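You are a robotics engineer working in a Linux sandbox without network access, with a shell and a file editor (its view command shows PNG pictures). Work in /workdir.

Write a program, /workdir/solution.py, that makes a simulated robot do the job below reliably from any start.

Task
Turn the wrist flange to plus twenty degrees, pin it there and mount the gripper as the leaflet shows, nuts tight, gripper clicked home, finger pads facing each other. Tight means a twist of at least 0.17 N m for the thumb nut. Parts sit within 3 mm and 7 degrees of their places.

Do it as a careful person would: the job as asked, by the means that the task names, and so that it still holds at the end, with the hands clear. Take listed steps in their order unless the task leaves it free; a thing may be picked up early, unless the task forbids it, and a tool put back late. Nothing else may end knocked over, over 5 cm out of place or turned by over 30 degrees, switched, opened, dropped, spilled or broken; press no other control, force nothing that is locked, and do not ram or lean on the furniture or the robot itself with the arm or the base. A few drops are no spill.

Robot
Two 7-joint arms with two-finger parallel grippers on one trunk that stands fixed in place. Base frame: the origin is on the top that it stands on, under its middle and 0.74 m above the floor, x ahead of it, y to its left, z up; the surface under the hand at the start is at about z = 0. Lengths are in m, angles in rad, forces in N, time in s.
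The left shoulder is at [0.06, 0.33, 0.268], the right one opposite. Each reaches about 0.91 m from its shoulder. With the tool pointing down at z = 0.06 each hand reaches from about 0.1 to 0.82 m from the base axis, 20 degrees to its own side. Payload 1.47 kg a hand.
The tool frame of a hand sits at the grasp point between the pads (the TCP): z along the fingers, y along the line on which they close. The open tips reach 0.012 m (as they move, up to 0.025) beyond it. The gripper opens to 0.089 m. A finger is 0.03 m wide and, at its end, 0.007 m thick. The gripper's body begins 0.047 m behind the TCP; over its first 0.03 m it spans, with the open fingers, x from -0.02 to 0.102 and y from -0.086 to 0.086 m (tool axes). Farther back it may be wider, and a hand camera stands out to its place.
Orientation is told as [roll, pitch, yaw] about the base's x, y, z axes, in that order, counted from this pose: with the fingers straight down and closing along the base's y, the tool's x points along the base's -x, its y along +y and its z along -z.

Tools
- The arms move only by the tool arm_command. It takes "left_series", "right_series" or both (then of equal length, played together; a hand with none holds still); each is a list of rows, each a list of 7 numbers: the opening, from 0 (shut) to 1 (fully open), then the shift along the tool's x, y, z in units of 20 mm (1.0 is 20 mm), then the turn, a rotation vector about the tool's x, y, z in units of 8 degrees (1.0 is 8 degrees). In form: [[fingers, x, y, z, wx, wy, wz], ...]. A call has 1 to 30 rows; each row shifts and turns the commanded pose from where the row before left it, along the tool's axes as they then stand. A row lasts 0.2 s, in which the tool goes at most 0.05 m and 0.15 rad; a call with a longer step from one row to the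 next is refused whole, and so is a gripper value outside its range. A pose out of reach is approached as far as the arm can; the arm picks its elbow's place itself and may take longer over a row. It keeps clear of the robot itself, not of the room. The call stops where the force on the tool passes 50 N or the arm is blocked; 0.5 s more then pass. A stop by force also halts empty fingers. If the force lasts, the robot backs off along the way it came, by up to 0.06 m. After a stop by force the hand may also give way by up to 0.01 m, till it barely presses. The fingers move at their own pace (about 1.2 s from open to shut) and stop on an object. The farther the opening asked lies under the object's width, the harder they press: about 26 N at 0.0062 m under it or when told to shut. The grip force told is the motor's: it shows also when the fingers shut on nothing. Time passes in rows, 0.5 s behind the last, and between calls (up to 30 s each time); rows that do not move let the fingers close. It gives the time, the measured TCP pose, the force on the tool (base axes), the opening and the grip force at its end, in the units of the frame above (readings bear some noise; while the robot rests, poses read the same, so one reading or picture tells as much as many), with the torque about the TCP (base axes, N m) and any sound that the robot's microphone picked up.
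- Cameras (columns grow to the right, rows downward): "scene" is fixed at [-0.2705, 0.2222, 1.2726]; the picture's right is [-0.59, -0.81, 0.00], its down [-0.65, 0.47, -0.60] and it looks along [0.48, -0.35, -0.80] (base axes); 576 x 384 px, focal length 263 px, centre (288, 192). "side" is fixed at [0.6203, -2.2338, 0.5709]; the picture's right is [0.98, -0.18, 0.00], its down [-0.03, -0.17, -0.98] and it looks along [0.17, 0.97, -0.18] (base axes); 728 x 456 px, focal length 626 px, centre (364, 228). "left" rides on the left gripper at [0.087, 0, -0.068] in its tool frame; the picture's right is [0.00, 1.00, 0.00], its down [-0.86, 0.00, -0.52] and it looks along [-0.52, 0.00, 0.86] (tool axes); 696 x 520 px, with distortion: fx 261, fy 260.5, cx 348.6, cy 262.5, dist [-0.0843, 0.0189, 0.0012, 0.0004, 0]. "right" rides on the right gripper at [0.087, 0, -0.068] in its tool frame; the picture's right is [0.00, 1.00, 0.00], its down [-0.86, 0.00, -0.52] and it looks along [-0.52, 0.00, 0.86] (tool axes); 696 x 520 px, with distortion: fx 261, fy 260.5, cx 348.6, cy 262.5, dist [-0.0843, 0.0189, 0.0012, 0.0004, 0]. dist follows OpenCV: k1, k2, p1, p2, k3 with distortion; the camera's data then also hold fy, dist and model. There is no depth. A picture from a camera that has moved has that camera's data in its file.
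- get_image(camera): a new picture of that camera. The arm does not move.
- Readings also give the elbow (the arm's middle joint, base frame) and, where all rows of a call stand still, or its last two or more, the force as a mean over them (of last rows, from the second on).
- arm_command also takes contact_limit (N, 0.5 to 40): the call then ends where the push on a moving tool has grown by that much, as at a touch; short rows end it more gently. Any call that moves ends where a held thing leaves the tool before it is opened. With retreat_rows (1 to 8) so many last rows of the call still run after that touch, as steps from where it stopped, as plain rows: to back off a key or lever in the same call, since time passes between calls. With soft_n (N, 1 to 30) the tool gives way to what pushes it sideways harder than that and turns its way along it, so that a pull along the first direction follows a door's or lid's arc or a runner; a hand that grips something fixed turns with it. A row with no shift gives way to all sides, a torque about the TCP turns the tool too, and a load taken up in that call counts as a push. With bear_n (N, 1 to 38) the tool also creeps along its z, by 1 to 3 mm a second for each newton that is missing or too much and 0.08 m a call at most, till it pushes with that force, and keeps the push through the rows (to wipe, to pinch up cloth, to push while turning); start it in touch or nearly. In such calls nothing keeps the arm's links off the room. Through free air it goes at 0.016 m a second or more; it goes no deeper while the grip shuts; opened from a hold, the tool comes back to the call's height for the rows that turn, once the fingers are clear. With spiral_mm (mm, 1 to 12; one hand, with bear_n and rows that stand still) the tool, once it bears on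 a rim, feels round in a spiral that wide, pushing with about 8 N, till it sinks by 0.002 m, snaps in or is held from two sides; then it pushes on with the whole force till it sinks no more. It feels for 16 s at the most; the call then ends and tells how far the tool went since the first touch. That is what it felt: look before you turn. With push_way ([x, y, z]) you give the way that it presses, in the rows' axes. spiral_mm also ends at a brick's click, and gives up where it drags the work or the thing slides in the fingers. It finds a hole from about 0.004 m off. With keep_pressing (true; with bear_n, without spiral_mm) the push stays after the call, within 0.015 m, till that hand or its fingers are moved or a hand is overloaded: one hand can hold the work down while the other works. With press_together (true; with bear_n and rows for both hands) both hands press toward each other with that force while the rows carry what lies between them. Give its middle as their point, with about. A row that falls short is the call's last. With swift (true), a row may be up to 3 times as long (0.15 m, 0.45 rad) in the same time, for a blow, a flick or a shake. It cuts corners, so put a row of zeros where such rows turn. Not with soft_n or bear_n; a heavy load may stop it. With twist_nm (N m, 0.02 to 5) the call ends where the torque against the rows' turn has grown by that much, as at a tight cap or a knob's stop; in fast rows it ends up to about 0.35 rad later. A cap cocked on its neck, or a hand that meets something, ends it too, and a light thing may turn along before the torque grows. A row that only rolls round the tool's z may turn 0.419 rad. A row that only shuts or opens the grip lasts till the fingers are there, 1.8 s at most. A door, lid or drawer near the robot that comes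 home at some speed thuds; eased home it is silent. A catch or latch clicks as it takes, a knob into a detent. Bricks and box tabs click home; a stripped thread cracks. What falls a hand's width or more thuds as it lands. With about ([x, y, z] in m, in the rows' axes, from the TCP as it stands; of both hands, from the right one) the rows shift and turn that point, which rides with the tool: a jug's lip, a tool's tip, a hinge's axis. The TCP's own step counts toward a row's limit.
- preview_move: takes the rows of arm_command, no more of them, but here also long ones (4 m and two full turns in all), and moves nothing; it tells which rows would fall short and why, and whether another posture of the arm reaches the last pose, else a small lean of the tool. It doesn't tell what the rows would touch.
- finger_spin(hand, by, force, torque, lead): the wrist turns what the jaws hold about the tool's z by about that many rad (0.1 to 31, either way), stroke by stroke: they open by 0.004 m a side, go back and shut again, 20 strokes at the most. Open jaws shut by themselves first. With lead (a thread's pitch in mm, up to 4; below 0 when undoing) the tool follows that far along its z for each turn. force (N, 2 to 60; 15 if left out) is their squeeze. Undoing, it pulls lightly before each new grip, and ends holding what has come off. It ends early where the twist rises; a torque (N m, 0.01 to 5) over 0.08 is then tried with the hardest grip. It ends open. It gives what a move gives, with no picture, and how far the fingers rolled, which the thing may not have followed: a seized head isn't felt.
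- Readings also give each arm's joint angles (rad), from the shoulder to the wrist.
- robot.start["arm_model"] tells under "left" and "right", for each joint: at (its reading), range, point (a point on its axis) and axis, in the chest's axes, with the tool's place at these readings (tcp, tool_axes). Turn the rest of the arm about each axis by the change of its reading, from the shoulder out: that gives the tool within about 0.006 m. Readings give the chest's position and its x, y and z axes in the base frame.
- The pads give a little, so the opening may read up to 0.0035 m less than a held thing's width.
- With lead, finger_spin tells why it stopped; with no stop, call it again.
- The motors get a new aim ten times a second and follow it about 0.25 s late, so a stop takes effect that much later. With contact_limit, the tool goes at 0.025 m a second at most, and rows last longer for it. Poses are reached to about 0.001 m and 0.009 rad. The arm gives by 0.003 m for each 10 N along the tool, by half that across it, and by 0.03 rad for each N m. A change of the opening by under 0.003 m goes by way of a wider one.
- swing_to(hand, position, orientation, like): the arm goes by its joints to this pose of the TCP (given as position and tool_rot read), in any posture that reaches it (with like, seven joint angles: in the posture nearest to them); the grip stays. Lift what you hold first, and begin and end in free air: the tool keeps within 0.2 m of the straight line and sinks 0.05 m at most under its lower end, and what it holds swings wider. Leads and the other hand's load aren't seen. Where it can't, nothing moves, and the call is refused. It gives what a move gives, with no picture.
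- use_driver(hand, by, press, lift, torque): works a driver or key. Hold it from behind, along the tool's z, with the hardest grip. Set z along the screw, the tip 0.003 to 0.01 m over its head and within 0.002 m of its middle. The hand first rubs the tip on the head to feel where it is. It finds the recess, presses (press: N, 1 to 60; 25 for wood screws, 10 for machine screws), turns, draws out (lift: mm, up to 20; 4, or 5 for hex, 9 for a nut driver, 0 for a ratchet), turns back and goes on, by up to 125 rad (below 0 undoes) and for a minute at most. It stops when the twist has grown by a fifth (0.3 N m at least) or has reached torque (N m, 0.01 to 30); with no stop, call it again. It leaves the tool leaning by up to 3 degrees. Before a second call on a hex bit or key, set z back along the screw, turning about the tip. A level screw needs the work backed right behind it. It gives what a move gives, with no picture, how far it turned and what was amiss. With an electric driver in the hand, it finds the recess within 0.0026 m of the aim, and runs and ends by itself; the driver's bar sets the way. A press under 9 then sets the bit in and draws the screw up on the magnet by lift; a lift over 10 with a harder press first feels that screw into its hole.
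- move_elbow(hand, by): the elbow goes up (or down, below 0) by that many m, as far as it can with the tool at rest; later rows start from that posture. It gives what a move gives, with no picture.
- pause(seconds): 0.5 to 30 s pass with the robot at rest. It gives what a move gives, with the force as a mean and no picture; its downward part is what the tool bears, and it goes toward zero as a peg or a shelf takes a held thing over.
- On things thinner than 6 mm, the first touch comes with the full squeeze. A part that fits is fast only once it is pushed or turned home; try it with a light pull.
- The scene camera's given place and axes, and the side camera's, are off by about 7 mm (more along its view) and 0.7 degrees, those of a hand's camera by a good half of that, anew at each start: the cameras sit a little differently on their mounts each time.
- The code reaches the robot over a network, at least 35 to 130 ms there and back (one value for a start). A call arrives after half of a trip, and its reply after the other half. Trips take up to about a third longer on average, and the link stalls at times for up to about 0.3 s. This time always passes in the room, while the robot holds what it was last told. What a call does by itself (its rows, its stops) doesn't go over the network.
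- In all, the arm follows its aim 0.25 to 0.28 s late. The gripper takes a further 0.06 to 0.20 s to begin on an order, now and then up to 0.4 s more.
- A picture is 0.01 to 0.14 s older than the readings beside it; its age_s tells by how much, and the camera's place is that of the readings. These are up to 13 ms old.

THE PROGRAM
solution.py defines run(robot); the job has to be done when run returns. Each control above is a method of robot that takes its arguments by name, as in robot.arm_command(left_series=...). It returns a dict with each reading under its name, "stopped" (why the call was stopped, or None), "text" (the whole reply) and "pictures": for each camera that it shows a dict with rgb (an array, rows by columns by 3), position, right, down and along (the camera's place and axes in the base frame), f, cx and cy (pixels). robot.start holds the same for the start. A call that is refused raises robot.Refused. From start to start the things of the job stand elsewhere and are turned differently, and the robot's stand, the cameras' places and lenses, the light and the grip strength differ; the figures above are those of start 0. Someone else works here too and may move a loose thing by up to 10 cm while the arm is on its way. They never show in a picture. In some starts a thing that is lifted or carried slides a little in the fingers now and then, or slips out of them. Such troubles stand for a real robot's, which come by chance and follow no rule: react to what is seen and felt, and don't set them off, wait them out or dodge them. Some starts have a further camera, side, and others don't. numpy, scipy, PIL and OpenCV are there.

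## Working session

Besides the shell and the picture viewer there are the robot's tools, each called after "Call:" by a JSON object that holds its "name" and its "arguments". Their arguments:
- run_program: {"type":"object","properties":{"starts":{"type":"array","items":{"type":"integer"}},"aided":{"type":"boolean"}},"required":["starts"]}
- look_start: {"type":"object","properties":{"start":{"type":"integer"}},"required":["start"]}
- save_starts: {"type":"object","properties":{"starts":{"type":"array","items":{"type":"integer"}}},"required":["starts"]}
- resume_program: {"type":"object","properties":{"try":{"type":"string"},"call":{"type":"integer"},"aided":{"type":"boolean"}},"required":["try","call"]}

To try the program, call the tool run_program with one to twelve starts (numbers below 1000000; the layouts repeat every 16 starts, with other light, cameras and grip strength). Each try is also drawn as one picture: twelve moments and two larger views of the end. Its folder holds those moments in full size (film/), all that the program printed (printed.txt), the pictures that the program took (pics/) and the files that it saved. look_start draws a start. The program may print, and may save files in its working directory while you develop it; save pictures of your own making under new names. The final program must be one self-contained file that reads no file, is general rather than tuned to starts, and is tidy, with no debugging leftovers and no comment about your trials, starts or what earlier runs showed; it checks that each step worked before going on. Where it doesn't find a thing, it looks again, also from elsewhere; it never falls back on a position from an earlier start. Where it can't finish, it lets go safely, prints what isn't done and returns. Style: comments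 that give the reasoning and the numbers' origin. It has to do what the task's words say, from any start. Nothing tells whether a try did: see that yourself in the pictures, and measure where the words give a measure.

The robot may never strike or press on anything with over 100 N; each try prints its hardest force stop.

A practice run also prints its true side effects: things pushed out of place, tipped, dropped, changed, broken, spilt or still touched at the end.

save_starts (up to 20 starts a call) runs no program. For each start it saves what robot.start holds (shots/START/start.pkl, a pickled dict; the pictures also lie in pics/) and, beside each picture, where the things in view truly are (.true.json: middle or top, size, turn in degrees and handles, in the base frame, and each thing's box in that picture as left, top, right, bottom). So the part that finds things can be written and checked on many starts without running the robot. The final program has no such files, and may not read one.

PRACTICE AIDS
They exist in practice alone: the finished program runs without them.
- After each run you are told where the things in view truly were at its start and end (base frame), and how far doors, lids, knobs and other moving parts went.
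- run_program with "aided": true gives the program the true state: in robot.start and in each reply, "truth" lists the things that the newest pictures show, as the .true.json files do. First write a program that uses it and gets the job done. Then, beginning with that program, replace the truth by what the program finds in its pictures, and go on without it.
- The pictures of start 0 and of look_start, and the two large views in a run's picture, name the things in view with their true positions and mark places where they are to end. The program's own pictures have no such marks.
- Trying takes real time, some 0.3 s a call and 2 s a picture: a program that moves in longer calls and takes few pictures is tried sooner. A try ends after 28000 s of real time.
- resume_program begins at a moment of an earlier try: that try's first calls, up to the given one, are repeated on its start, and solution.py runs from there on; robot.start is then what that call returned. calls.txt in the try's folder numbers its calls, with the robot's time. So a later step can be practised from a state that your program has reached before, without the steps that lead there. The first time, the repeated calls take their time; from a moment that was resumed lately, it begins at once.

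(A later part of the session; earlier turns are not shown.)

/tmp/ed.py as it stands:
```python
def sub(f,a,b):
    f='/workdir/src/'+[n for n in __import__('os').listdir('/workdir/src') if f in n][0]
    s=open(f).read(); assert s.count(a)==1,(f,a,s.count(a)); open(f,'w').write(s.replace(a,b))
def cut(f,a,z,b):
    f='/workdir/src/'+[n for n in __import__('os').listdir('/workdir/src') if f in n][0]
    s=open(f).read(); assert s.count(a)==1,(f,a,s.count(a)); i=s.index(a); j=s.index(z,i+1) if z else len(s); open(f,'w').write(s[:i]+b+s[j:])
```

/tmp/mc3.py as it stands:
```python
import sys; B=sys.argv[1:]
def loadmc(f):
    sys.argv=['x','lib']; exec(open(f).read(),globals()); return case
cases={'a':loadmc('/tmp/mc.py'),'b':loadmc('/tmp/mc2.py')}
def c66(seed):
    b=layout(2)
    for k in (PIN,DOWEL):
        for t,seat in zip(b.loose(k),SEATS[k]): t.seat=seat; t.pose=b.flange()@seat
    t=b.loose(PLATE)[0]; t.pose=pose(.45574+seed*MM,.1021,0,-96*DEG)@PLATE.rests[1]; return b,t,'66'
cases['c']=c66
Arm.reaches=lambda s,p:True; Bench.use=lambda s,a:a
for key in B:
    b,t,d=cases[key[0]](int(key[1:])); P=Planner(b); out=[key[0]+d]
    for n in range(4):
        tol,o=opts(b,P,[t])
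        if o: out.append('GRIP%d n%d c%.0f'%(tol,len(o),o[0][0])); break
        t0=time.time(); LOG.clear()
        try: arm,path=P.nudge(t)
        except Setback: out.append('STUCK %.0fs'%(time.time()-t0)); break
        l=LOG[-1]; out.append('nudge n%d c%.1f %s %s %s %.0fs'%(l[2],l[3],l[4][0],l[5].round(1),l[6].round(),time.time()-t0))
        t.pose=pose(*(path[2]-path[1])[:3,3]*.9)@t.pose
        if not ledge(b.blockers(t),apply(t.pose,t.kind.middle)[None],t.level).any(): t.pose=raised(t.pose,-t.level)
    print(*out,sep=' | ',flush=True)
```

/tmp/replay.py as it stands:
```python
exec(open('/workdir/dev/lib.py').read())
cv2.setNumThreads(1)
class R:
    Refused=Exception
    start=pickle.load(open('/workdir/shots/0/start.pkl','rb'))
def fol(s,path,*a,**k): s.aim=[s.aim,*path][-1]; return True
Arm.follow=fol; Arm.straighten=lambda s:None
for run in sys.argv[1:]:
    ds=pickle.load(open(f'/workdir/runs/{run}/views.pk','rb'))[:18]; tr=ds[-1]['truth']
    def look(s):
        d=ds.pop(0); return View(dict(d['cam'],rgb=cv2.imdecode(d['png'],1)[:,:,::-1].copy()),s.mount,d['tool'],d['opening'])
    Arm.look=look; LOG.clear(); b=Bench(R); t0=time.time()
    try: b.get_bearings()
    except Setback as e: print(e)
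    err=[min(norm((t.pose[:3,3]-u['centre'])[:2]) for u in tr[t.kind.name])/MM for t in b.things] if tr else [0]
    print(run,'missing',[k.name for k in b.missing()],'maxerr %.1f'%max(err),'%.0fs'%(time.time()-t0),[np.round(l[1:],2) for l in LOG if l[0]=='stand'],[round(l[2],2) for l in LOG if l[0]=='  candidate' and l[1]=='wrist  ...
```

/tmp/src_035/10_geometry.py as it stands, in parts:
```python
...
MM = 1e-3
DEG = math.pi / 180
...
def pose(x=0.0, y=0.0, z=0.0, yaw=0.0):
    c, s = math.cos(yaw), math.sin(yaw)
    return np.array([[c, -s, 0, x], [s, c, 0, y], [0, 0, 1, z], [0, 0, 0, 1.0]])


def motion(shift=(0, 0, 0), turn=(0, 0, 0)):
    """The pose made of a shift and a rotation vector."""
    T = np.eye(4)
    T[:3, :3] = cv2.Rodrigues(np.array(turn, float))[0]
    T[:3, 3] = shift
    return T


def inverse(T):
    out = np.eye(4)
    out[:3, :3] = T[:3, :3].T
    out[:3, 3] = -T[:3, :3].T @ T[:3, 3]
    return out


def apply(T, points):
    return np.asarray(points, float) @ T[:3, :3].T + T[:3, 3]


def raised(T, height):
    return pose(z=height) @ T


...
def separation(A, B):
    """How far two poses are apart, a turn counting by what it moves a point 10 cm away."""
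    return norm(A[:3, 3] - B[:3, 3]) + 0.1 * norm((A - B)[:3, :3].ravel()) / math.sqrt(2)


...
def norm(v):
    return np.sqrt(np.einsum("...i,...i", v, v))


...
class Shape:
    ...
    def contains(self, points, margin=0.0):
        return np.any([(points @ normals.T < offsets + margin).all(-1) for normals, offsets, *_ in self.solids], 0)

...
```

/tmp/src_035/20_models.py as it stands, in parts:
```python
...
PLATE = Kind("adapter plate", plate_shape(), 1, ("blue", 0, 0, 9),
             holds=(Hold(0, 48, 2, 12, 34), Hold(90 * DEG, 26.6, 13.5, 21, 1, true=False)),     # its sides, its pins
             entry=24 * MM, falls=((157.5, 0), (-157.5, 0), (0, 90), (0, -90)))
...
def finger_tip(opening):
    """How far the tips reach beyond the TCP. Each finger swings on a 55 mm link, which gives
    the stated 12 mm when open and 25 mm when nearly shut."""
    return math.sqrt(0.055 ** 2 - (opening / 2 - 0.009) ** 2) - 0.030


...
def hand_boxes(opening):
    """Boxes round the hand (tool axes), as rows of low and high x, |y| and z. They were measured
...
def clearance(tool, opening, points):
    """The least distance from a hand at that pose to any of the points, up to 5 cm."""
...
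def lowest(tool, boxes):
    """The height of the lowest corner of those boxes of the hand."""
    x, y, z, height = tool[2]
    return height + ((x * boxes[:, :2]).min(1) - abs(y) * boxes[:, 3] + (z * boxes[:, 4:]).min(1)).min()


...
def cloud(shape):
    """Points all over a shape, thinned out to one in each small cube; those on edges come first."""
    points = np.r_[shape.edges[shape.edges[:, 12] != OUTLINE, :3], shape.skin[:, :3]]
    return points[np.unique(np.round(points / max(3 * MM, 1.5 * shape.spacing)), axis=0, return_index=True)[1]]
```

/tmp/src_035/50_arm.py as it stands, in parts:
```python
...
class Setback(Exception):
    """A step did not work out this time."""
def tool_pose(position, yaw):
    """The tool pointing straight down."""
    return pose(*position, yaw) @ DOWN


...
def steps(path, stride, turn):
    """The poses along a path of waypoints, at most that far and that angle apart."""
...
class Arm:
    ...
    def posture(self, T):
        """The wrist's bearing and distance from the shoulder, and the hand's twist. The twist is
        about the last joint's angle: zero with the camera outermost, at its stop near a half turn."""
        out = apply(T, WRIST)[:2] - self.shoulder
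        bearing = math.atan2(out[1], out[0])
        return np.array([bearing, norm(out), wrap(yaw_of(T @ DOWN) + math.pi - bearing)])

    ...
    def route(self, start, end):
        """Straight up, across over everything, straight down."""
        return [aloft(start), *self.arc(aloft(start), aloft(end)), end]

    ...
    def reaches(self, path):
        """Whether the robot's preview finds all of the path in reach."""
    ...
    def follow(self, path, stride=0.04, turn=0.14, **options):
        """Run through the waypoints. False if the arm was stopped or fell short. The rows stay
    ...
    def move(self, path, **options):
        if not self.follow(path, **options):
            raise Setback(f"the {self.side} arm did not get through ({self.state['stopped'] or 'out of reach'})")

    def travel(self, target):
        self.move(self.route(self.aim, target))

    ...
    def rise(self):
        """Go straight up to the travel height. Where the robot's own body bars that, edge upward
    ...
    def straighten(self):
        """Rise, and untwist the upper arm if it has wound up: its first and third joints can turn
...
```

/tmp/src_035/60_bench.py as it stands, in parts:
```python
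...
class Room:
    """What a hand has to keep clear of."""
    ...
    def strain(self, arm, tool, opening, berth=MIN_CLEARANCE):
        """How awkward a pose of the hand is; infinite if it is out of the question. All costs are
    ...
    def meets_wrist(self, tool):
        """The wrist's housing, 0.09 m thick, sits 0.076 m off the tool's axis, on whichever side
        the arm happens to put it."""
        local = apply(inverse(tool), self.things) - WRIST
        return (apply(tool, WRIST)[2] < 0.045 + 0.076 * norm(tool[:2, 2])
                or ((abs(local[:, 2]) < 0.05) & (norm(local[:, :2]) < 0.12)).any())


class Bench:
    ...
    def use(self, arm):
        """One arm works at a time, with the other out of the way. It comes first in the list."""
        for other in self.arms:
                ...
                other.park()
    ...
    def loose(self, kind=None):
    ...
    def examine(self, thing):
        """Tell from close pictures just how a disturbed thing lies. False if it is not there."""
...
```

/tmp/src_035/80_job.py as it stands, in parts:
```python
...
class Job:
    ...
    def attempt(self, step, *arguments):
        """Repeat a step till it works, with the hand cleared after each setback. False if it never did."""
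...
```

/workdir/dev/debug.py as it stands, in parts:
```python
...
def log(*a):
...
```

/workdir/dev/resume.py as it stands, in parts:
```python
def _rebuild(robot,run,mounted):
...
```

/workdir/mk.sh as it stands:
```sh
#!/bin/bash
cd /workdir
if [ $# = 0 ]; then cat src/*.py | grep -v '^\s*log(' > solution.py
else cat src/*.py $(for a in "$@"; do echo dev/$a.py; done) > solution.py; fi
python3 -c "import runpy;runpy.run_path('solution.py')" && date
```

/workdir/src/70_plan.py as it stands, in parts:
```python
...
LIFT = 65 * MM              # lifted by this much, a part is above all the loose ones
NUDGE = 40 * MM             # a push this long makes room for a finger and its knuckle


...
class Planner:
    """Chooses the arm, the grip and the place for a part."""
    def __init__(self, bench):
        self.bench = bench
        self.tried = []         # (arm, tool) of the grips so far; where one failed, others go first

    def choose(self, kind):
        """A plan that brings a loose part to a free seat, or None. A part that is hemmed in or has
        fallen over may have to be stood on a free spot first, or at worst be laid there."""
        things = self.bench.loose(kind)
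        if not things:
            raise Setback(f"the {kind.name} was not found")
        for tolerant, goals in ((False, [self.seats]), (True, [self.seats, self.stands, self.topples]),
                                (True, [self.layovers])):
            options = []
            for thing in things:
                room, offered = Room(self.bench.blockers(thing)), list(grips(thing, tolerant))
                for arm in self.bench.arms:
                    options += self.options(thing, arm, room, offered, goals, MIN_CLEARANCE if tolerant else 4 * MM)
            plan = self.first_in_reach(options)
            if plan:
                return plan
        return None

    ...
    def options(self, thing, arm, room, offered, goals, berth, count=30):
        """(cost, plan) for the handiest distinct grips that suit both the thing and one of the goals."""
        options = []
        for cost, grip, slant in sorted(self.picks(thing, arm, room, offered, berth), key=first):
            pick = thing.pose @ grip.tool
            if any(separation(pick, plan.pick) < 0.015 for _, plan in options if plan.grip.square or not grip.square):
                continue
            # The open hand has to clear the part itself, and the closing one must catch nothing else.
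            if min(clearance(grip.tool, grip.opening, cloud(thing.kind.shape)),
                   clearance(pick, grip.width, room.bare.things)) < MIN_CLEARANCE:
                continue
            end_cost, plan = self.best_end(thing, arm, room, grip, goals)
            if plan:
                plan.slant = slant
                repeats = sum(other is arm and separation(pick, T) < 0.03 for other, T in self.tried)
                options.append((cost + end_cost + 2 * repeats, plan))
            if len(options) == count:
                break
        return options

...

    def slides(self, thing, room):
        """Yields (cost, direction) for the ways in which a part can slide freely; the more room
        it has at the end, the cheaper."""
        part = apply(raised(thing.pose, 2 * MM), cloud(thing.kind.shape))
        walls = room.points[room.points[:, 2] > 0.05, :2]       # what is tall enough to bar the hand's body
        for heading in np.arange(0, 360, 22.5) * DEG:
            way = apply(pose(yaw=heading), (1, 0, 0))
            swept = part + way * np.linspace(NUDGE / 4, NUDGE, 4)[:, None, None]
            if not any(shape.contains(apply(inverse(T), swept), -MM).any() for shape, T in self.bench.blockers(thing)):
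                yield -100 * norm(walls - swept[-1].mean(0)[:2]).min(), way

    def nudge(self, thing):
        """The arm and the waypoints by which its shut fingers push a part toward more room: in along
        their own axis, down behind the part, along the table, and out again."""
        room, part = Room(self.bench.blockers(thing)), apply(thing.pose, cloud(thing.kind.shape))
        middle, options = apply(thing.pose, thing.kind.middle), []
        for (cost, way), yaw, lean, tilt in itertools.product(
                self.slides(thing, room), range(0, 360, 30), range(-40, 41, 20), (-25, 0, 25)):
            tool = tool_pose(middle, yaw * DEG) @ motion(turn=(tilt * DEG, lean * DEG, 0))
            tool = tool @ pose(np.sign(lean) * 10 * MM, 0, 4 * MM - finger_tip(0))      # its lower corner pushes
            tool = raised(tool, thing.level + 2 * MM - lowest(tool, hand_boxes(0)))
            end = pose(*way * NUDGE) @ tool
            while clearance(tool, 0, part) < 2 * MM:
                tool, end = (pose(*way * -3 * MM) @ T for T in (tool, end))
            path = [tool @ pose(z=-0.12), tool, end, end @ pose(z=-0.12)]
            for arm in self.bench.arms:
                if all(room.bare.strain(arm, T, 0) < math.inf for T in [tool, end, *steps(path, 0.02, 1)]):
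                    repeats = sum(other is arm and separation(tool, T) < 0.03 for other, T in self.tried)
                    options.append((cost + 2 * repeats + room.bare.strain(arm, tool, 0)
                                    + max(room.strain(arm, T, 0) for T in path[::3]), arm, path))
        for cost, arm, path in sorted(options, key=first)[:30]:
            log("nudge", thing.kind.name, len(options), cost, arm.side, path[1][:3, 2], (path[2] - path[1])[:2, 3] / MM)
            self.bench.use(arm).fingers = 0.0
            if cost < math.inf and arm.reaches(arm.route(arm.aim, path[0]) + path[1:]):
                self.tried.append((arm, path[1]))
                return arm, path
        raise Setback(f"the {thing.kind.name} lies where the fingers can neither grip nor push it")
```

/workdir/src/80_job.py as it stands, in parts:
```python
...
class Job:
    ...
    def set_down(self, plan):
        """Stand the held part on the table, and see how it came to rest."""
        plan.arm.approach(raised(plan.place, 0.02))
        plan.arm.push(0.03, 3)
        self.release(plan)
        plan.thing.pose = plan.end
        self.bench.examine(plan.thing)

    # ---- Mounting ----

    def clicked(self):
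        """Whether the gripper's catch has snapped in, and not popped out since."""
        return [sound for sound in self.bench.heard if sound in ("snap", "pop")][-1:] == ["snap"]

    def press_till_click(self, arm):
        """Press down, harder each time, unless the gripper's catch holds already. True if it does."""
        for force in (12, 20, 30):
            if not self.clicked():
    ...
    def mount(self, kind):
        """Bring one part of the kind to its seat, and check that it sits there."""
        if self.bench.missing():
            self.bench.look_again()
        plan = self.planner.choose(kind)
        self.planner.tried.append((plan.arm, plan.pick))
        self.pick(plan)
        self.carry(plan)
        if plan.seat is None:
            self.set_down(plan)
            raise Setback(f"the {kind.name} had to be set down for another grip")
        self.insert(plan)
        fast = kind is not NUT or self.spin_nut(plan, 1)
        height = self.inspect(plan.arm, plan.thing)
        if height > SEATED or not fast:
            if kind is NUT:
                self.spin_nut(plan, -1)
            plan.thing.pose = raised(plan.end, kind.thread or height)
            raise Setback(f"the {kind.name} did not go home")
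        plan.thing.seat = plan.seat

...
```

```bash
cd /workdir && export OMP_NUM_THREADS=1 OPENBLAS_NUM_THREADS=1; (python3 /tmp/mc3.py b25 b50 b68 b113 b126 c0 c12 > /tmp/mc3_a.txt 2>&1 &) ; (python3 /tmp/mc3.py $(seq -f 'a%g' 0 47) > /tmp/mc3_b.txt 2>&1 &); sleep 420; cat /tmp/mc3_a.txt; grep -v '\] | GRIP' /tmp/mc3_b.txt; wc -l /tmp/mc3_b.txt
```

```text
b25 L11 [23. -9.] dowel r1 z8 [213. -23.] [-17.  67.] | nudge n4 c4.8 l [-0.3 -0.6 -0.7] [40.  0.] 5s | GRIP1 n2 c16
b50 L5 [23.  6.] mb nut r1 z0 [157.  55.] [-73.  -5.] | STUCK 6s
b68 L1 [23.  6.] mb nut r3 z0 [105.  37.] [-125.  -23.] | STUCK 11s
b113 L12 [28.  1.] dowel r1 z0 [312. 103.] [32. 93.] | nudge n3 c-1.2 l [-0.4 -0.6 -0.7] [28. 28.] 3s | GRIP1 n2 c9
b126 L3 [23.  1.]  plate r0 z0 [128.  34.] [-102.   24.] | nudge n8 c0.2 l [ 0.  0. -1.] [  0. -40.] 10s | STUCK 10s
c66 | nudge n726 c-6.4 l [ 0.  0. -1.] [-15. -37.] 30s | GRIP2 n16 c27
c66 | nudge n301 c-4.8 l [ 0.  0. -1.] [  0. -40.] 17s | nudge n318 c-4.8 l [ 0.  0. -1.] [  0. -40.] 18s | nudge n341 c-4.7 l [ 0.  0. -1.] [  0. -40.] 19s | nudge n375 c-4.8 r [ 0.  0. -1.] [ 0. 40.] 18s
a6 L7 [23. -9.]  plate r1 z0 [-72.  55.] | STUCK 7s
a13 L14 [23. -4.] dowel r1 z8 [-25. -65.] | STUCK 6s
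17 /tmp/mc3_b.txt
```

```bash
cd /workdir && cat > /tmp/e1.py <<'E'
exec(open('/tmp/ed.py').read())
sub('70_','''NUDGE = 40 * MM             # a push this long makes room for a finger and its knuckle
''','')
cut('70_','    def slides(self',None,'''    def slides(self, thing, room):
        """Yields the level directions in which a part can slide, each with (cost, length) for pushes
        of 2 to 4 cm. The farther it ends from all that is tall enough to bar a hand, the cheaper."""
        part = apply(raised(thing.pose, 2 * MM), cloud(thing.kind.shape))
        walls, blockers = room.points[room.points[:, 2] > 0.05, :2], self.bench.blockers(thing)
        for heading in np.arange(0, 360, 22.5) * DEG:
            way, lengths = apply(pose(yaw=heading), (1, 0, 0)), []
            for length in (0.01, 0.02, 0.03, 0.04):
                moved = part + way * length
                if any(shape.contains(apply(inverse(T), moved), -2 * MM).any() for shape, T in blockers):
                    break
                lengths.append((-(norm(walls - moved.mean(0)[:2]).min() + length / 4) / (4 * MM), length))
            if lengths[1:]:
                yield way, lengths[1:]

    def pushes(self, thing, room):
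        """Yields (cost, arm, start, end) for shut fingers that go from behind a part along the table."""
        part, middle = apply(thing.pose, cloud(thing.kind.shape)), apply(thing.pose, thing.kind.middle)
        for (way, lengths), yaw, lean, tilt in itertools.product(
                self.slides(thing, room), range(0, 360, 30), range(-60, 61, 20), range(-40, 41, 20)):
            start = tool_pose(middle, yaw * DEG) @ motion(turn=(tilt * DEG, lean * DEG, 0))
            start = start @ pose(np.sign(lean) * 10 * MM, 0, 4 * MM - finger_tip(0))    # the tips' lower corner pushes
            start = raised(start, thing.level + 2 * MM - lowest(start, hand_boxes(0)[:1]))
            while clearance(start, 0, part) < 2 * MM:
                start = pose(*way * -4 * MM) @ start
            for arm in self.bench.arms:
                if (strain := room.bare.strain(arm, start, 0)) < math.inf:
                    strain += 2 * self.repeats(arm, start)
                    yield from ((cost + strain, arm, start, pose(*way * length) @ start) for cost, length in lengths)

    def nudge(self, thing):
        """An arm and its waypoints for pushing a part toward more room. The hand comes in along its own axis."""
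        room = Room(self.bench.blockers(thing))

        def clear_ways():
            for cost, arm, start, end in sorted(self.pushes(thing, room), key=first):
                path = [start @ pose(z=-0.12), start, end]
                if room.strain(arm, path[0], 0) < math.inf and all(
                        room.bare.strain(arm, T, 0) < math.inf for T in steps(path[::-1], 0.01, 1)):
                    log("nudge", thing.kind.name, 0, cost, arm.side, path[1][:3, 2], (path[2] - path[1])[:2, 3] / MM)
                    yield arm, path

        for arm, path in itertools.islice(clear_ways(), 30):
            self.bench.use(arm).fingers = 0.0
            arm.straighten()
            if arm.reaches(arm.route(arm.aim, path[0]) + path[1:]):
                self.tried.append((arm, path[1]))
                return arm, path
        raise Setback(f"the {thing.kind.name} lies where the fingers can neither grip nor push it")
''')
sub('70_','''                repeats = sum(other is arm and separation(pick, T) < 0.03 for other, T in self.tried)
                options.append((cost + end_cost + 2 * repeats, plan))''','''                options.append((cost + end_cost + 2 * self.repeats(arm, pick), plan))''')
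sub('70_','''    def choose(self, kind):''','''    def repeats(self, arm, tool):
        return sum(other is arm and separation(tool, T) < 0.03 for other, T in self.tried)

    def choose(self, kind):''')
E
python3 /tmp/e1.py; sed -i 's/^Arm.reaches=lambda s,p:True;/Arm.reaches=lambda s,p:True; Arm.straighten=lambda s:0;/' /tmp/mc3.py; grep -v '\] | GRIP' /tmp/mc3_b.txt; wc -l /tmp/mc3_b.txt
export OMP_NUM_THREADS=1 OPENBLAS_NUM_THREADS=1; timeout 560 python3 /tmp/mc3.py b50 b68 b126 c12 a6 a13 b25 b113; grep -v '\] | GRIP' /tmp/mc3_b.txt; wc -l /tmp/mc3_b.txt
```

```text
a6 L7 [23. -9.]  plate r1 z0 [-72.  55.] | STUCK 7s
a13 L14 [23. -4.] dowel r1 z8 [-25. -65.] | STUCK 6s
18 /tmp/mc3_b.txt
b50 L5 [23.  6.] mb nut r1 z0 [157.  55.] [-73.  -5.] | nudge n0 c1.5 l [ 0.6 -0.3 -0.7] [ 11. -28.] 16s | STUCK 11s
b68 L1 [23.  6.] mb nut r3 z0 [105.  37.] [-125.  -23.] | nudge n0 c-0.1 l [ 0.6 -0.6 -0.6] [18. -8.] 13s | nudge n0 c-8.0 l [-0.1  0.5 -0.9] [-8. 18.] 13s | nudge n0 c-8.1 r [ 0.6 -0.4 -0.7] [  0. -30.] 12s | GRIP1 n6 c16
b126 L3 [23.  1.]  plate r0 z0 [128.  34.] [-102.   24.] | nudge n0 c-6.9 l [ 0.8 -0.4 -0.5] [-15. -37.] 23s | nudge n0 c-7.4 r [-0.4  0.6 -0.7] [-8. 18.] 20s | GRIP1 n8 c14
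c66 | nudge n0 c-20.2 l [ 0.3 -0.3 -0.9] [-15.  37.] 18s | GRIP2 n4 c35
a6 L7 [23. -9.]  plate r1 z0 [-72.  55.] | nudge n0 c-4.8 l [-0.1 -0.5 -0.9] [-21. -21.] 14s | GRIP2 n4 c34
a13 L14 [23. -4.] dowel r1 z8 [-25. -65.] | nudge n0 c1.7 r [-0.3  0.6 -0.7] [-18.   8.] 7s | STUCK 11s
b25 L11 [23. -9.] dowel r1 z8 [213. -23.] [-17.  67.] | STUCK 7s
b113 L12 [28.  1.] dowel r1 z0 [312. 103.] [32. 93.] | nudge n0 c-8.4 l [ 0.  0. -1.] [-18.  -8.] 4s | nudge n0 c-4.5 l [-0.3 -0.2 -0.9] [-18.  -8.] 5s | STUCK 4s
a6 L7 [23. -9.]  plate r1 z0 [-72.  55.] | STUCK 7s
a13 L14 [23. -4.] dowel r1 z8 [-25. -65.] | STUCK 6s
a21 L4 [23.  1.] dowel r1 z8 [ 10. -60.] | STUCK 4s
37 /tmp/mc3_b.txt
```

```bash
cd /workdir && cat > /tmp/d.py <<'E'
import sys; sys.argv=['x']
exec(open('/tmp/mc3.py').read())
for key in ('b25','a13','a21','b113'):
    b,t,d=cases[key[0]](int(key[1:])); P=Planner(b); room=Room(b.blockers(t)); m=apply(t.pose,t.kind.middle)
    print(d,'axis',t.pose[:3,2],[(u.kind.name[-5:],(u.pose[:2,3]/MM).round()) for u in b.things if norm(u.pose[:3,3]-m)<.2])
    print([(round(math.atan2(w[1],w[0])/DEG),len(l)) for w,l in P.slides(t,room)])
    sg=np.sign(m[1]-b.stand[1,3])
    for yaw in (90,-90):
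      for lean in (0,10,20,30,40):
        T=pose(*m)@motion(turn=(-sg*lean*DEG,0,0))@tool_pose((0,0,0),yaw*DEG)@pose(z=-.02)
        T=raised(T,t.level+2*MM-lowest(T,hand_boxes(0)[:1]))
        print(yaw,lean,'cam',T[:3,0].round(1),'clear %.0f %.0f'%(clearance(T,0,room.bare.things)/MM,clearance(T,0,room.trunk)/MM),[(a.posture(T).round(2),round(room.bare.strain(a,T,0),1)) for a in b.arms],room.bare.meets_wrist(T))
E
python3 /tmp/d.py | sed 's/array//g; s/np.float64//g'
```

```text
25 L11 [23. -9.] dowel r1 z8 [213. -23.] [-17.  67.] axis [-0.121  0.993  0.   ] [('x pin', ([ 177., -109.])), ('dowel', ([214., -33.])), ('plate', ([311.,  91.])), ('b nut', ([405., -66.])), ('block', ([211.,  57.]))]
[(0, 3), (23, 3), (45, 3), (68, 2), (90, 1), (112, 3), (135, 3), (158, 3), (180, 3)]
90 0 cam [-0. -1.  0.] clear 0 50 [(([-1.16,  0.38, -0.41]), inf), (([ 1.11,  0.34, -2.68]), inf)] False
90 10 cam [-0.  -1.   0.2] clear 0 50 [(([-1.11,  0.34, -0.46]), inf), (([ 1.16,  0.39, -2.73]), inf)] False
90 20 cam [-0.  -0.9  0.3] clear 0 50 [(([-1.04,  0.3 , -0.53]), inf), (([ 1.21,  0.43, -2.78]), inf)] False
90 30 cam [-0.  -0.9  0.5] clear 0 50 [(([-0.96,  0.27, -0.61]), inf), (([ 1.24,  0.47, -2.81]), inf)] False
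90 40 cam [-0.  -0.8  0.6] clear 2 50 [(([-0.87,  0.24, -0.71]), (5.4)), (([ 1.26,  0.5 , -2.83]), (7.2))] False
-90 0 cam [-0.  1.  0.] clear 0 50 [(([-1.16,  0.38,  2.73]), inf), (([1.11, 0.34, 0.46]), inf)] False
-90 10 cam [-0.   1.  -0.2] clear 0 50 [(([-1.11,  0.34,  2.68]), inf), (([1.16, 0.39, 0.41]), inf)] False
-90 20 cam [-0.   0.9 -0.3] clear 0 50 [(([-1.04,  0.3 ,  2.61]), inf), (([1.21, 0.43, 0.36]), inf)] False
-90 30 cam [-0.   0.9 -0.5] clear 1 50 [(([-0.96,  0.27,  2.53]), inf), (([1.24, 0.47, 0.33]), inf)] False
-90 40 cam [-0.   0.8 -0.6] clear 0 50 [(([-0.87,  0.24,  2.44]), inf), (([1.26, 0.5 , 0.31]), inf)] False
13 L14 [23. -4.] dowel r1 z8 [-25. -65.] axis [0.007 1.    0.   ] [('x pin', ([177., -59.])), ('dowel', ([ 205., -116.])), ('b nut', ([330., -24.])), ('inger', ([ 341., -189.])), ('inger', ([ 332., -114.]))]
[(0, 3), (158, 3), (180, 3), (-158, 3), (-135, 3), (-112, 3), (-90, 3), (-67, 3), (-45, 3), (-22, 3)]
90 0 cam [-0. -1.  0.] clear 0 50 [(([-1.25,  0.46, -0.32]), inf), (([ 1.  ,  0.27, -2.57]), inf)] False
90 10 cam [-0.  -1.  -0.2] clear 0 50 [(([-1.28,  0.5 , -0.29]), inf), (([ 0.89,  0.23, -2.46]), inf)] False
90 20 cam [-0.  -0.9 -0.3] clear 0 50 [(([-1.3 ,  0.55, -0.27]), inf), (([ 0.74,  0.2 , -2.31]), inf)] False
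90 30 cam [-0.  -0.9 -0.5] clear 0 34 [(([-1.32,  0.59, -0.25]), inf), (([ 0.55,  0.17, -2.12]), inf)] False
90 40 cam [-0.  -0.8 -0.6] clear 0 31 [(([-1.34,  0.63, -0.23]), inf), (([ 0.34,  0.15, -1.91]), inf)] False
-90 0 cam [-0.  1.  0.] clear 0 50 [(([-1.25,  0.46,  2.82]), inf), (([1.  , 0.27, 0.57]), inf)] False
-90 10 cam [-0.   1.   0.2] clear 0 50 [(([-1.28,  0.5 ,  2.85]), inf), (([0.89, 0.23, 0.68]), inf)] False
-90 20 cam [-0.   0.9  0.3] clear 0 50 [(([-1.3 ,  0.55,  2.87]), inf), (([0.74, 0.2 , 0.83]), inf)] False
-90 30 cam [-0.   0.9  0.5] clear 0 34 [(([-1.32,  0.59,  2.89]), inf), (([0.55, 0.17, 1.02]), inf)] False
-90 40 cam [-0.   0.8  0.6] clear 0 31 [(([-1.34,  0.63,  2.91]), inf), (([0.34, 0.15, 1.23]), inf)] False
21 L4 [23.  1.] dowel r1 z8 [ 10. -60.] axis [-0.936  0.353  0.   ] [('x pin', ([177.,  -9.])), ('b nut', ([315., -64.])), ('ipper', ([377.,  26.])), ('inger', ([254., -81.])), ('inger', ([ 283., -153.])), ('block', ([100.,  71.])), ('dowel', ([251., -53.]))]
[(0, 3), (180, 3), (-158, 3), (-135, 3), (-112, 3), (-45, 2), (-22, 3)]
90 0 cam [-0. -1.  0.] clear 0 50 [(([-1.13,  0.42, -0.44]), inf), (([ 1.  ,  0.33, -2.57]), inf)] False
90 10 cam [-0.  -1.  -0.2] clear 0 50 [(([-1.17,  0.46, -0.4 ]), inf), (([ 0.91,  0.3 , -2.48]), inf)] False
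90 20 cam [-0.  -0.9 -0.3] clear 0 50 [(([-1.21,  0.51, -0.37]), inf), (([ 0.81,  0.26, -2.38]), inf)] False
90 30 cam [-0.  -0.9 -0.5] clear 0 50 [(([-1.23,  0.55, -0.34]), inf), (([ 0.68,  0.23, -2.25]), inf)] False
90 40 cam [-0.  -0.8 -0.6] clear 0 50 [(([-1.26,  0.58, -0.32]), inf), (([ 0.54,  0.21, -2.11]), inf)] False
-90 0 cam [-0.  1.  0.] clear 0 50 [(([-1.13,  0.42,  2.7 ]), inf), (([1.  , 0.33, 0.57]), inf)] False
-90 10 cam [-0.   1.   0.2] clear 0 50 [(([-1.17,  0.46,  2.74]), inf), (([0.91, 0.3 , 0.66]), inf)] False
-90 20 cam [-0.   0.9  0.3] clear 0 50 [(([-1.21,  0.51,  2.78]), inf), (([0.81, 0.26, 0.76]), inf)] False
-90 30 cam [-0.   0.9  0.5] clear 0 50 [(([-1.23,  0.55,  2.8 ]), inf), (([0.68, 0.23, 0.89]), inf)] False
-90 40 cam [-0.   0.8  0.6] clear 0 50 [(([-1.26,  0.58,  2.83]), inf), (([0.54, 0.21, 1.04]), inf)] False
113 L12 [28.  1.] dowel r1 z0 [312. 103.] [32. 93.] axis [-0.974  0.225  0.   ] [('x pin', ([227.,  -9.])), ('dowel', ([322., 100.])), ('block', ([277., 149.]))]
[(0, 3), (23, 3), (45, 3), (-158, 3), (-135, 1), (-45, 1), (-22, 3)]
90 0 cam [-0. -1.  0.] clear 0 50 [(([-0.73,  0.34, -0.84]), inf), (([ 1.04,  0.5 , -2.62]), inf)] False
90 10 cam [-0.  -1.   0.2] clear 0 50 [(([-0.62,  0.31, -0.95]), inf), (([ 1.09,  0.54, -2.66]), inf)] False
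90 20 cam [-0.  -0.9  0.3] clear 0 50 [(([-0.49,  0.29, -1.08]), inf), (([ 1.12,  0.58, -2.69]), inf)] False
90 30 cam [-0.  -0.9  0.5] clear 0 50 [(([-0.35,  0.27, -1.22]), inf), (([ 1.15,  0.62, -2.72]), inf)] False
90 40 cam [-0.  -0.8  0.6] clear 0 50 [(([-0.21,  0.26, -1.36]), inf), (([ 1.18,  0.66, -2.75]), inf)] False
-90 0 cam [-0.  1.  0.] clear 0 50 [(([-0.73,  0.34,  2.31]), inf), (([1.04, 0.5 , 0.53]), inf)] False
-90 10 cam [-0.   1.  -0.2] clear 0 50 [(([-0.62,  0.31,  2.19]), inf), (([1.09, 0.54, 0.48]), inf)] False
-90 20 cam [-0.   0.9 -0.3] clear 0 50 [(([-0.49,  0.29,  2.06]), inf), (([1.12, 0.58, 0.45]), inf)] False
-90 30 cam [-0.   0.9 -0.5] clear 0 50 [(([-0.35,  0.27,  1.92]), inf), (([1.15, 0.62, 0.42]), inf)] False
-90 40 cam [-0.   0.8 -0.6] clear 0 50 [(([-0.21,  0.26,  1.78]), inf), (([1.18, 0.66, 0.39]), inf)] False
```

```bash
cd /workdir && cat > /tmp/e1.py <<'E'
exec(open('/tmp/ed.py').read())
cut('70_','    def slides(self','    def nudge(self','''    def slides(self, thing, room):
        """Yields the level directions in which a part can slide, each with (cost, length) for pushes
        of 2 to 4 cm. A push is the cheaper, the more ways an open hand has to come down at its end."""
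        part, blockers = apply(raised(thing.pose, 2 * MM), cloud(thing.kind.shape)), self.bench.blockers(thing)
        hands = [tool_pose(part.mean(0), yaw * DEG) @ motion(turn=(0, lean * DEG, 0)) @ pose(z=-0.03)
                 for yaw in range(0, 360, 30) for lean in (-30, 0, 30)]
        for heading in np.arange(0, 360, 22.5) * DEG:
            way, lengths = apply(pose(yaw=heading), (1, 0, 0)), []
            for length in (0.01, 0.02, 0.03, 0.04):
                if any(shape.contains(apply(inverse(T), part + way * length), -2 * MM).any() for shape, T in blockers):
                    break
                free = np.mean([room.strain(arm, pose(*way * length) @ T, 0.05) < math.inf
                                for T in hands for arm in self.bench.arms])
                lengths.append((-20 * math.sqrt(free) - 100 * length, length))
            if lengths[1:]:
                yield way, lengths[1:]

    def pushes(self, thing, room):
        """Yields (cost, arm, start, end) for shut fingers that go from behind a part along the table.
        Few of the hand's angles fit into such corners, so each try draws new ones."""
        part, middle = apply(thing.pose, cloud(thing.kind.shape)), apply(thing.pose, thing.kind.middle)
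        draws = self.chance.uniform(-1, 1, (600, 4)) * (math.pi, 60 * DEG, 45 * DEG, 14 * MM)
        for (way, lengths), (yaw, lean, tilt, aside) in itertools.product(self.slides(thing, room), draws):
            start = tool_pose(middle, yaw) @ motion(turn=(tilt, lean, 0)) @ pose(aside, 0, 4 * MM - finger_tip(0))
            start = raised(start, thing.level + 2 * MM - lowest(start, hand_boxes(0)[:1]))
            if clearance(start, 0, middle[None]) > 2 * MM:
                continue
            while clearance(start, 0, part) < 2 * MM:
                start = pose(*way * -4 * MM) @ start
            for arm in self.bench.arms:
                if (strain := room.bare.strain(arm, start, 0)) < math.inf:
                    strain += 2 * self.repeats(arm, start)
                    yield from ((cost + strain, arm, start, pose(*way * length) @ start) for cost, length in lengths)

''')
sub('70_','''where one failed, others go first
''','''where one failed, others go first
        self.chance = np.random.default_rng(0)
''')
E
python3 /tmp/e1.py;  grep -v '\] | GRIP' /tmp/mc3_b.txt; wc -l /tmp/mc3_b.txt
export OMP_NUM_THREADS=1 OPENBLAS_NUM_THREADS=1; timeout 560 python3 /tmp/mc3.py b50 b68 b126 c12 c0 > /tmp/o1.txt & timeout 560 python3 /tmp/mc3.py a6 a13 b25 b113 a21; wait; cat /tmp/o1.txt
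```

```text
a6 L7 [23. -9.]  plate r1 z0 [-72.  55.] | STUCK 7s
a13 L14 [23. -4.] dowel r1 z8 [-25. -65.] | STUCK 6s
a21 L4 [23.  1.] dowel r1 z8 [ 10. -60.] | STUCK 4s
a38 L3 [23.  1.]  plate r2 z0 [-87.  -7.] | STUCK 14s
39 /tmp/mc3_b.txt
a6 L7 [23. -9.]  plate r1 z0 [-72.  55.] | nudge n0 c-2.9 r [ 0.  -0.2 -1. ] [-15. -37.] 32s | nudge n0 c-4.6 r [-0.1 -0.6 -0.7] [-15. -37.] 38s | GRIP2 n10 c31
a13 L14 [23. -4.] dowel r1 z8 [-25. -65.] | nudge n0 c0.6 r [-0.5  0.4 -0.7] [40.  0.] 14s | nudge n0 c-0.5 r [-0.1  0.8 -0.6] [40.  0.] 11s | GRIP1 n2 c15
b25 L11 [23. -9.] dowel r1 z8 [213. -23.] [-17.  67.] | nudge n0 c-3.7 r [ 0.3 -0.2 -0.9] [-20.   0.] 11s | nudge n0 c-3.6 l [-0.3 -0.7 -0.6] [28. 11.] 13s | STUCK 5s
b113 L12 [28.  1.] dowel r1 z0 [312. 103.] [32. 93.] | nudge n0 c-4.0 l [ 0. -0. -1.] [-18.  -8.] 11s | nudge n0 c1.8 l [-0.  -0.3 -1. ] [-18.  -8.] 10s | STUCK 7s
a21 L4 [23.  1.] dowel r1 z8 [ 10. -60.] | STUCK 12s
b50 L5 [23.  6.] mb nut r1 z0 [157.  55.] [-73.  -5.] | nudge n0 c0.9 l [ 0.7 -0.4 -0.6] [ 21. -21.] 38s | STUCK 21s
b68 L1 [23.  6.] mb nut r3 z0 [105.  37.] [-125.  -23.] | nudge n0 c-1.0 l [-0.4  0.6 -0.7] [-14.  14.] 42s | nudge n0 c-0.4 r [ 0.1 -0.1 -1. ] [ -8. -18.] 34s | nudge n0 c0.8 r [-0.1 -0.2 -1. ] [  0. -20.] 36s | GRIP1 n2 c16
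b126 L3 [23.  1.]  plate r0 z0 [128.  34.] [-102.   24.] | nudge n0 c-2.7 r [ 0.1 -0.1 -1. ] [-15. -37.] 63s | nudge n0 c-1.7 r [ 0.   0.1 -1. ] [-11.  28.] 38s | GRIP1 n19 c13
c66 | nudge n0 c-17.8 l [ 0.2  0.1 -1. ] [-15. -37.] 25s | nudge n0 c-19.2 l [ 0.2 -0.2 -0.9] [-15. -37.] 35s | GRIP2 n12 c26
```

```bash
cd /workdir && pkill -f mc3.py; cat > /tmp/e1.py <<'E'
exec(open('/tmp/ed.py').read())
cut('70_','    def slides(self','    def pushes(self','''    def slides(self, thing, room):
        """Yields the level directions in which a part can slide, each with (cost, length) for pushes of
        2 to 4 cm. They leave an open hand no fewer ways to come down on the part; the more, the cheaper."""
        part, blockers = apply(raised(thing.pose, 2 * MM), cloud(thing.kind.shape)), self.bench.blockers(thing)
        hands = [tool_pose(part.mean(0), yaw * DEG) @ motion(turn=(0, lean * DEG, 0)) @ pose(z=-0.03)
                 for yaw in range(0, 360, 30) for lean in (-30, 0, 30)]

        def ease(shift):
            return math.sqrt(np.mean([room.strain(arm, motion(shift) @ T, 0.04) < math.inf
                                      for T in hands for arm in self.bench.arms]))

        before = ease((0, 0, 0))
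        for heading in np.arange(0, 360, 22.5) * DEG:
            way, lengths = apply(pose(yaw=heading), (1, 0, 0)), []
            for length in (0.01, 0.02, 0.03, 0.04):
                if any(shape.contains(apply(inverse(T), part + way * length), -2 * MM).any() for shape, T in blockers):
                    break
                if length > 0.01 and (after := ease(way * length)) >= before:
                    lengths.append((-30 * after - 100 * length, length))
            if lengths:
                yield way, lengths

''')
sub('80_','''    # ---- Mounting ----
''','''    def nudge(self, thing):
        """Push a part out of its corner with the shut fingers, gently, and see how it came to lie."""
        arm, (high, start, end) = self.planner.nudge(thing)
        arm.travel(high)
        arm.way_back = [high]
        arm.move([start], stride=5 * MM, contact_limit=5)
        arm.way_back = [start, high]
        arm.follow([end], stride=3 * MM, contact_limit=5)
        log("nudged", (arm.tool - end)[:3, 3] / MM, arm.force)
        arm.rise()
        self.bench.examine(thing)

    # ---- Mounting ----
''')
sub('80_','''        plan = self.planner.choose(kind)
''','''        plan = self.planner.choose(kind)
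        if plan is None:
            self.nudge(self.bench.loose(kind)[0])
            raise Setback(f"the {kind.name} had to be pushed to where it can be gripped")
''')
E
python3 /tmp/e1.py; cat > dev/probe.py <<'E'
def _run(robot):
    j=_rebuild(robot,'035_start66',2); b=j.bench; b.things.remove(b.loose(PLATE)[0])
    b.arms.sort(key=lambda a:a.side!='left')
    print(j.attempt(j.mount,PLATE))
E
export OMP_NUM_THREADS=1 OPENBLAS_NUM_THREADS=1; timeout 400 python3 /tmp/mc3.py b25 b113 c0 > /tmp/o1.txt & python3 /tmp/replay.py 035_start66;  timeout 400 python3 /tmp/mc3.py b50 a38; wait; cat /tmp/o1.txt; ./mk.sh debug resume probe
```

```text
035_start66 missing [] maxerr 0.0 24s [] [0.69]
b50 L5 [23.  6.] mb nut r1 z0 [157.  55.] [-73.  -5.] | nudge n0 c0.9 l [ 0.7 -0.4 -0.6] [ 21. -21.] 26s | STUCK 14s
a38 L3 [23.  1.]  plate r2 z0 [-87.  -7.] | nudge n0 c-0.1 l [ 0.3  0.6 -0.7] [  0. -20.] 30s | nudge n0 c-2.8 r [ 0.   0.1 -1. ] [ 0. 40.] 24s | nudge n0 c-0.2 r [-0.1 -0.3 -0.9] [  0. -30.] 31s | nudge n0 c-1.6 r [ 0.1  0.1 -1. ] [ 0. 40.] 31s
b25 L11 [23. -9.] dowel r1 z8 [213. -23.] [-17.  67.] | nudge n0 c1.0 r [ 0.3 -0.2 -0.9] [-20.   0.] 8s | nudge n0 c-5.9 l [-0.3 -0.7 -0.6] [28. 11.] 10s | STUCK 2s
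b113 L12 [28.  1.] dowel r1 z0 [312. 103.] [32. 93.] | nudge n0 c-5.1 l [-0.5 -0.5 -0.7] [14. 14.] 6s | GRIP1 n2 c13
c66 | nudge n0 c-26.7 l [ 0.2 -0.2 -1. ] [-15. -37.] 16s | GRIP2 n16 c27
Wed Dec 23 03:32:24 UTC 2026
```

Call:
{"name": "resume_program", "arguments": {"try": "035_start66", "call": 115}}

```text
start 66: the program ran to its end; ended at 1329 s after 436 calls; force stops 0; side effects: none; picture: runs/036_start66/film.png
truly, at the start (base frame, m): index pin middle [0.278, -0.03, 0.024], turned -15.0 degrees; dowel middle [0.344, 0.259, 0.033], turned -119.0 degrees; adapter plate middle [0.425, 0.123, 0.011], turned 116.0 degrees; gripper finger middle [0.201, -0.156, 0.024], turned -41.0 degrees; gripper finger middle [0.216, -0.044, 0.024], turned 11.0 degrees; thumb nut middle [0.295, -0.183, 0.01], turned 71.0 degrees; thumb nut middle [0.22, 0.005, 0.01], turned 136.0 degrees; air gripper middle [0.268, -0.275, 0.03], turned -64.0 degrees; wrist flange middle [0.277, 0.11, 0.102], turned to -0.0 degrees (shut -45.0, open 45.0); pin block middle [0.353, 0.276, 0.015], turned -119.0 degrees; leaflet middle [0.595, 0.148, 0.133], turned -90.0 degrees
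truly, at the end (base frame, m): index pin middle [0.227, 0.091, 0.109], turned -24.0 degrees; adapter plate middle [0.296, 0.439, 0.011], turned 30.0 degrees; gripper finger middle [0.201, -0.156, 0.024], turned -41.0 degrees; gripper finger middle [0.216, -0.044, 0.024], turned 11.0 degrees; thumb nut middle [0.295, -0.183, 0.01], turned 71.0 degrees; thumb nut middle [0.22, 0.005, 0.01], turned 136.0 degrees; air gripper middle [0.268, -0.275, 0.03], turned -64.0 degrees; pin block middle [0.353, 0.276, 0.015], turned -119.0 degrees; wrist flange middle [0.277, 0.109, 0.102], turned to 19.8 degrees (shut -45.0, open 45.0); leaflet middle [0.601, 0.148, 0.133], turned -90.0 degrees
truly, parts that move: wrist flange turns from -45 (shut) to 45 (open) degrees: -0 at the start, -0.5 to 19.8 on the way, 19.8 at the end
Setback: the fingers did not close on the adapter plate.
Setback: the adapter plate had to be set down for another grip.
Setback: the adapter plate had to be set down for another grip.
Setback: the adapter plate had to be set down for another grip.
Setback: the left arm did not get through (stopped in row 12 (left hand): the held thing left the tool; the commanded pose is now the measured one).
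Setback: the adapter plate had to be set down for another grip.
Setback: the adapter plate had to be set down for another grip.
Setback: the adapter plate had to be set down for another grip.
Setback: the adapter plate had to be set down for another grip.
Setback: the adapter plate had to be set down for another grip.
Setback: the adapter plate had to be set down for another grip.
Setback: the fingers did not close on the adapter plate.
Setback: the adapter plate had to be set down for another grip.
Setback: the adapter plate had to be set down for another grip.
False
```

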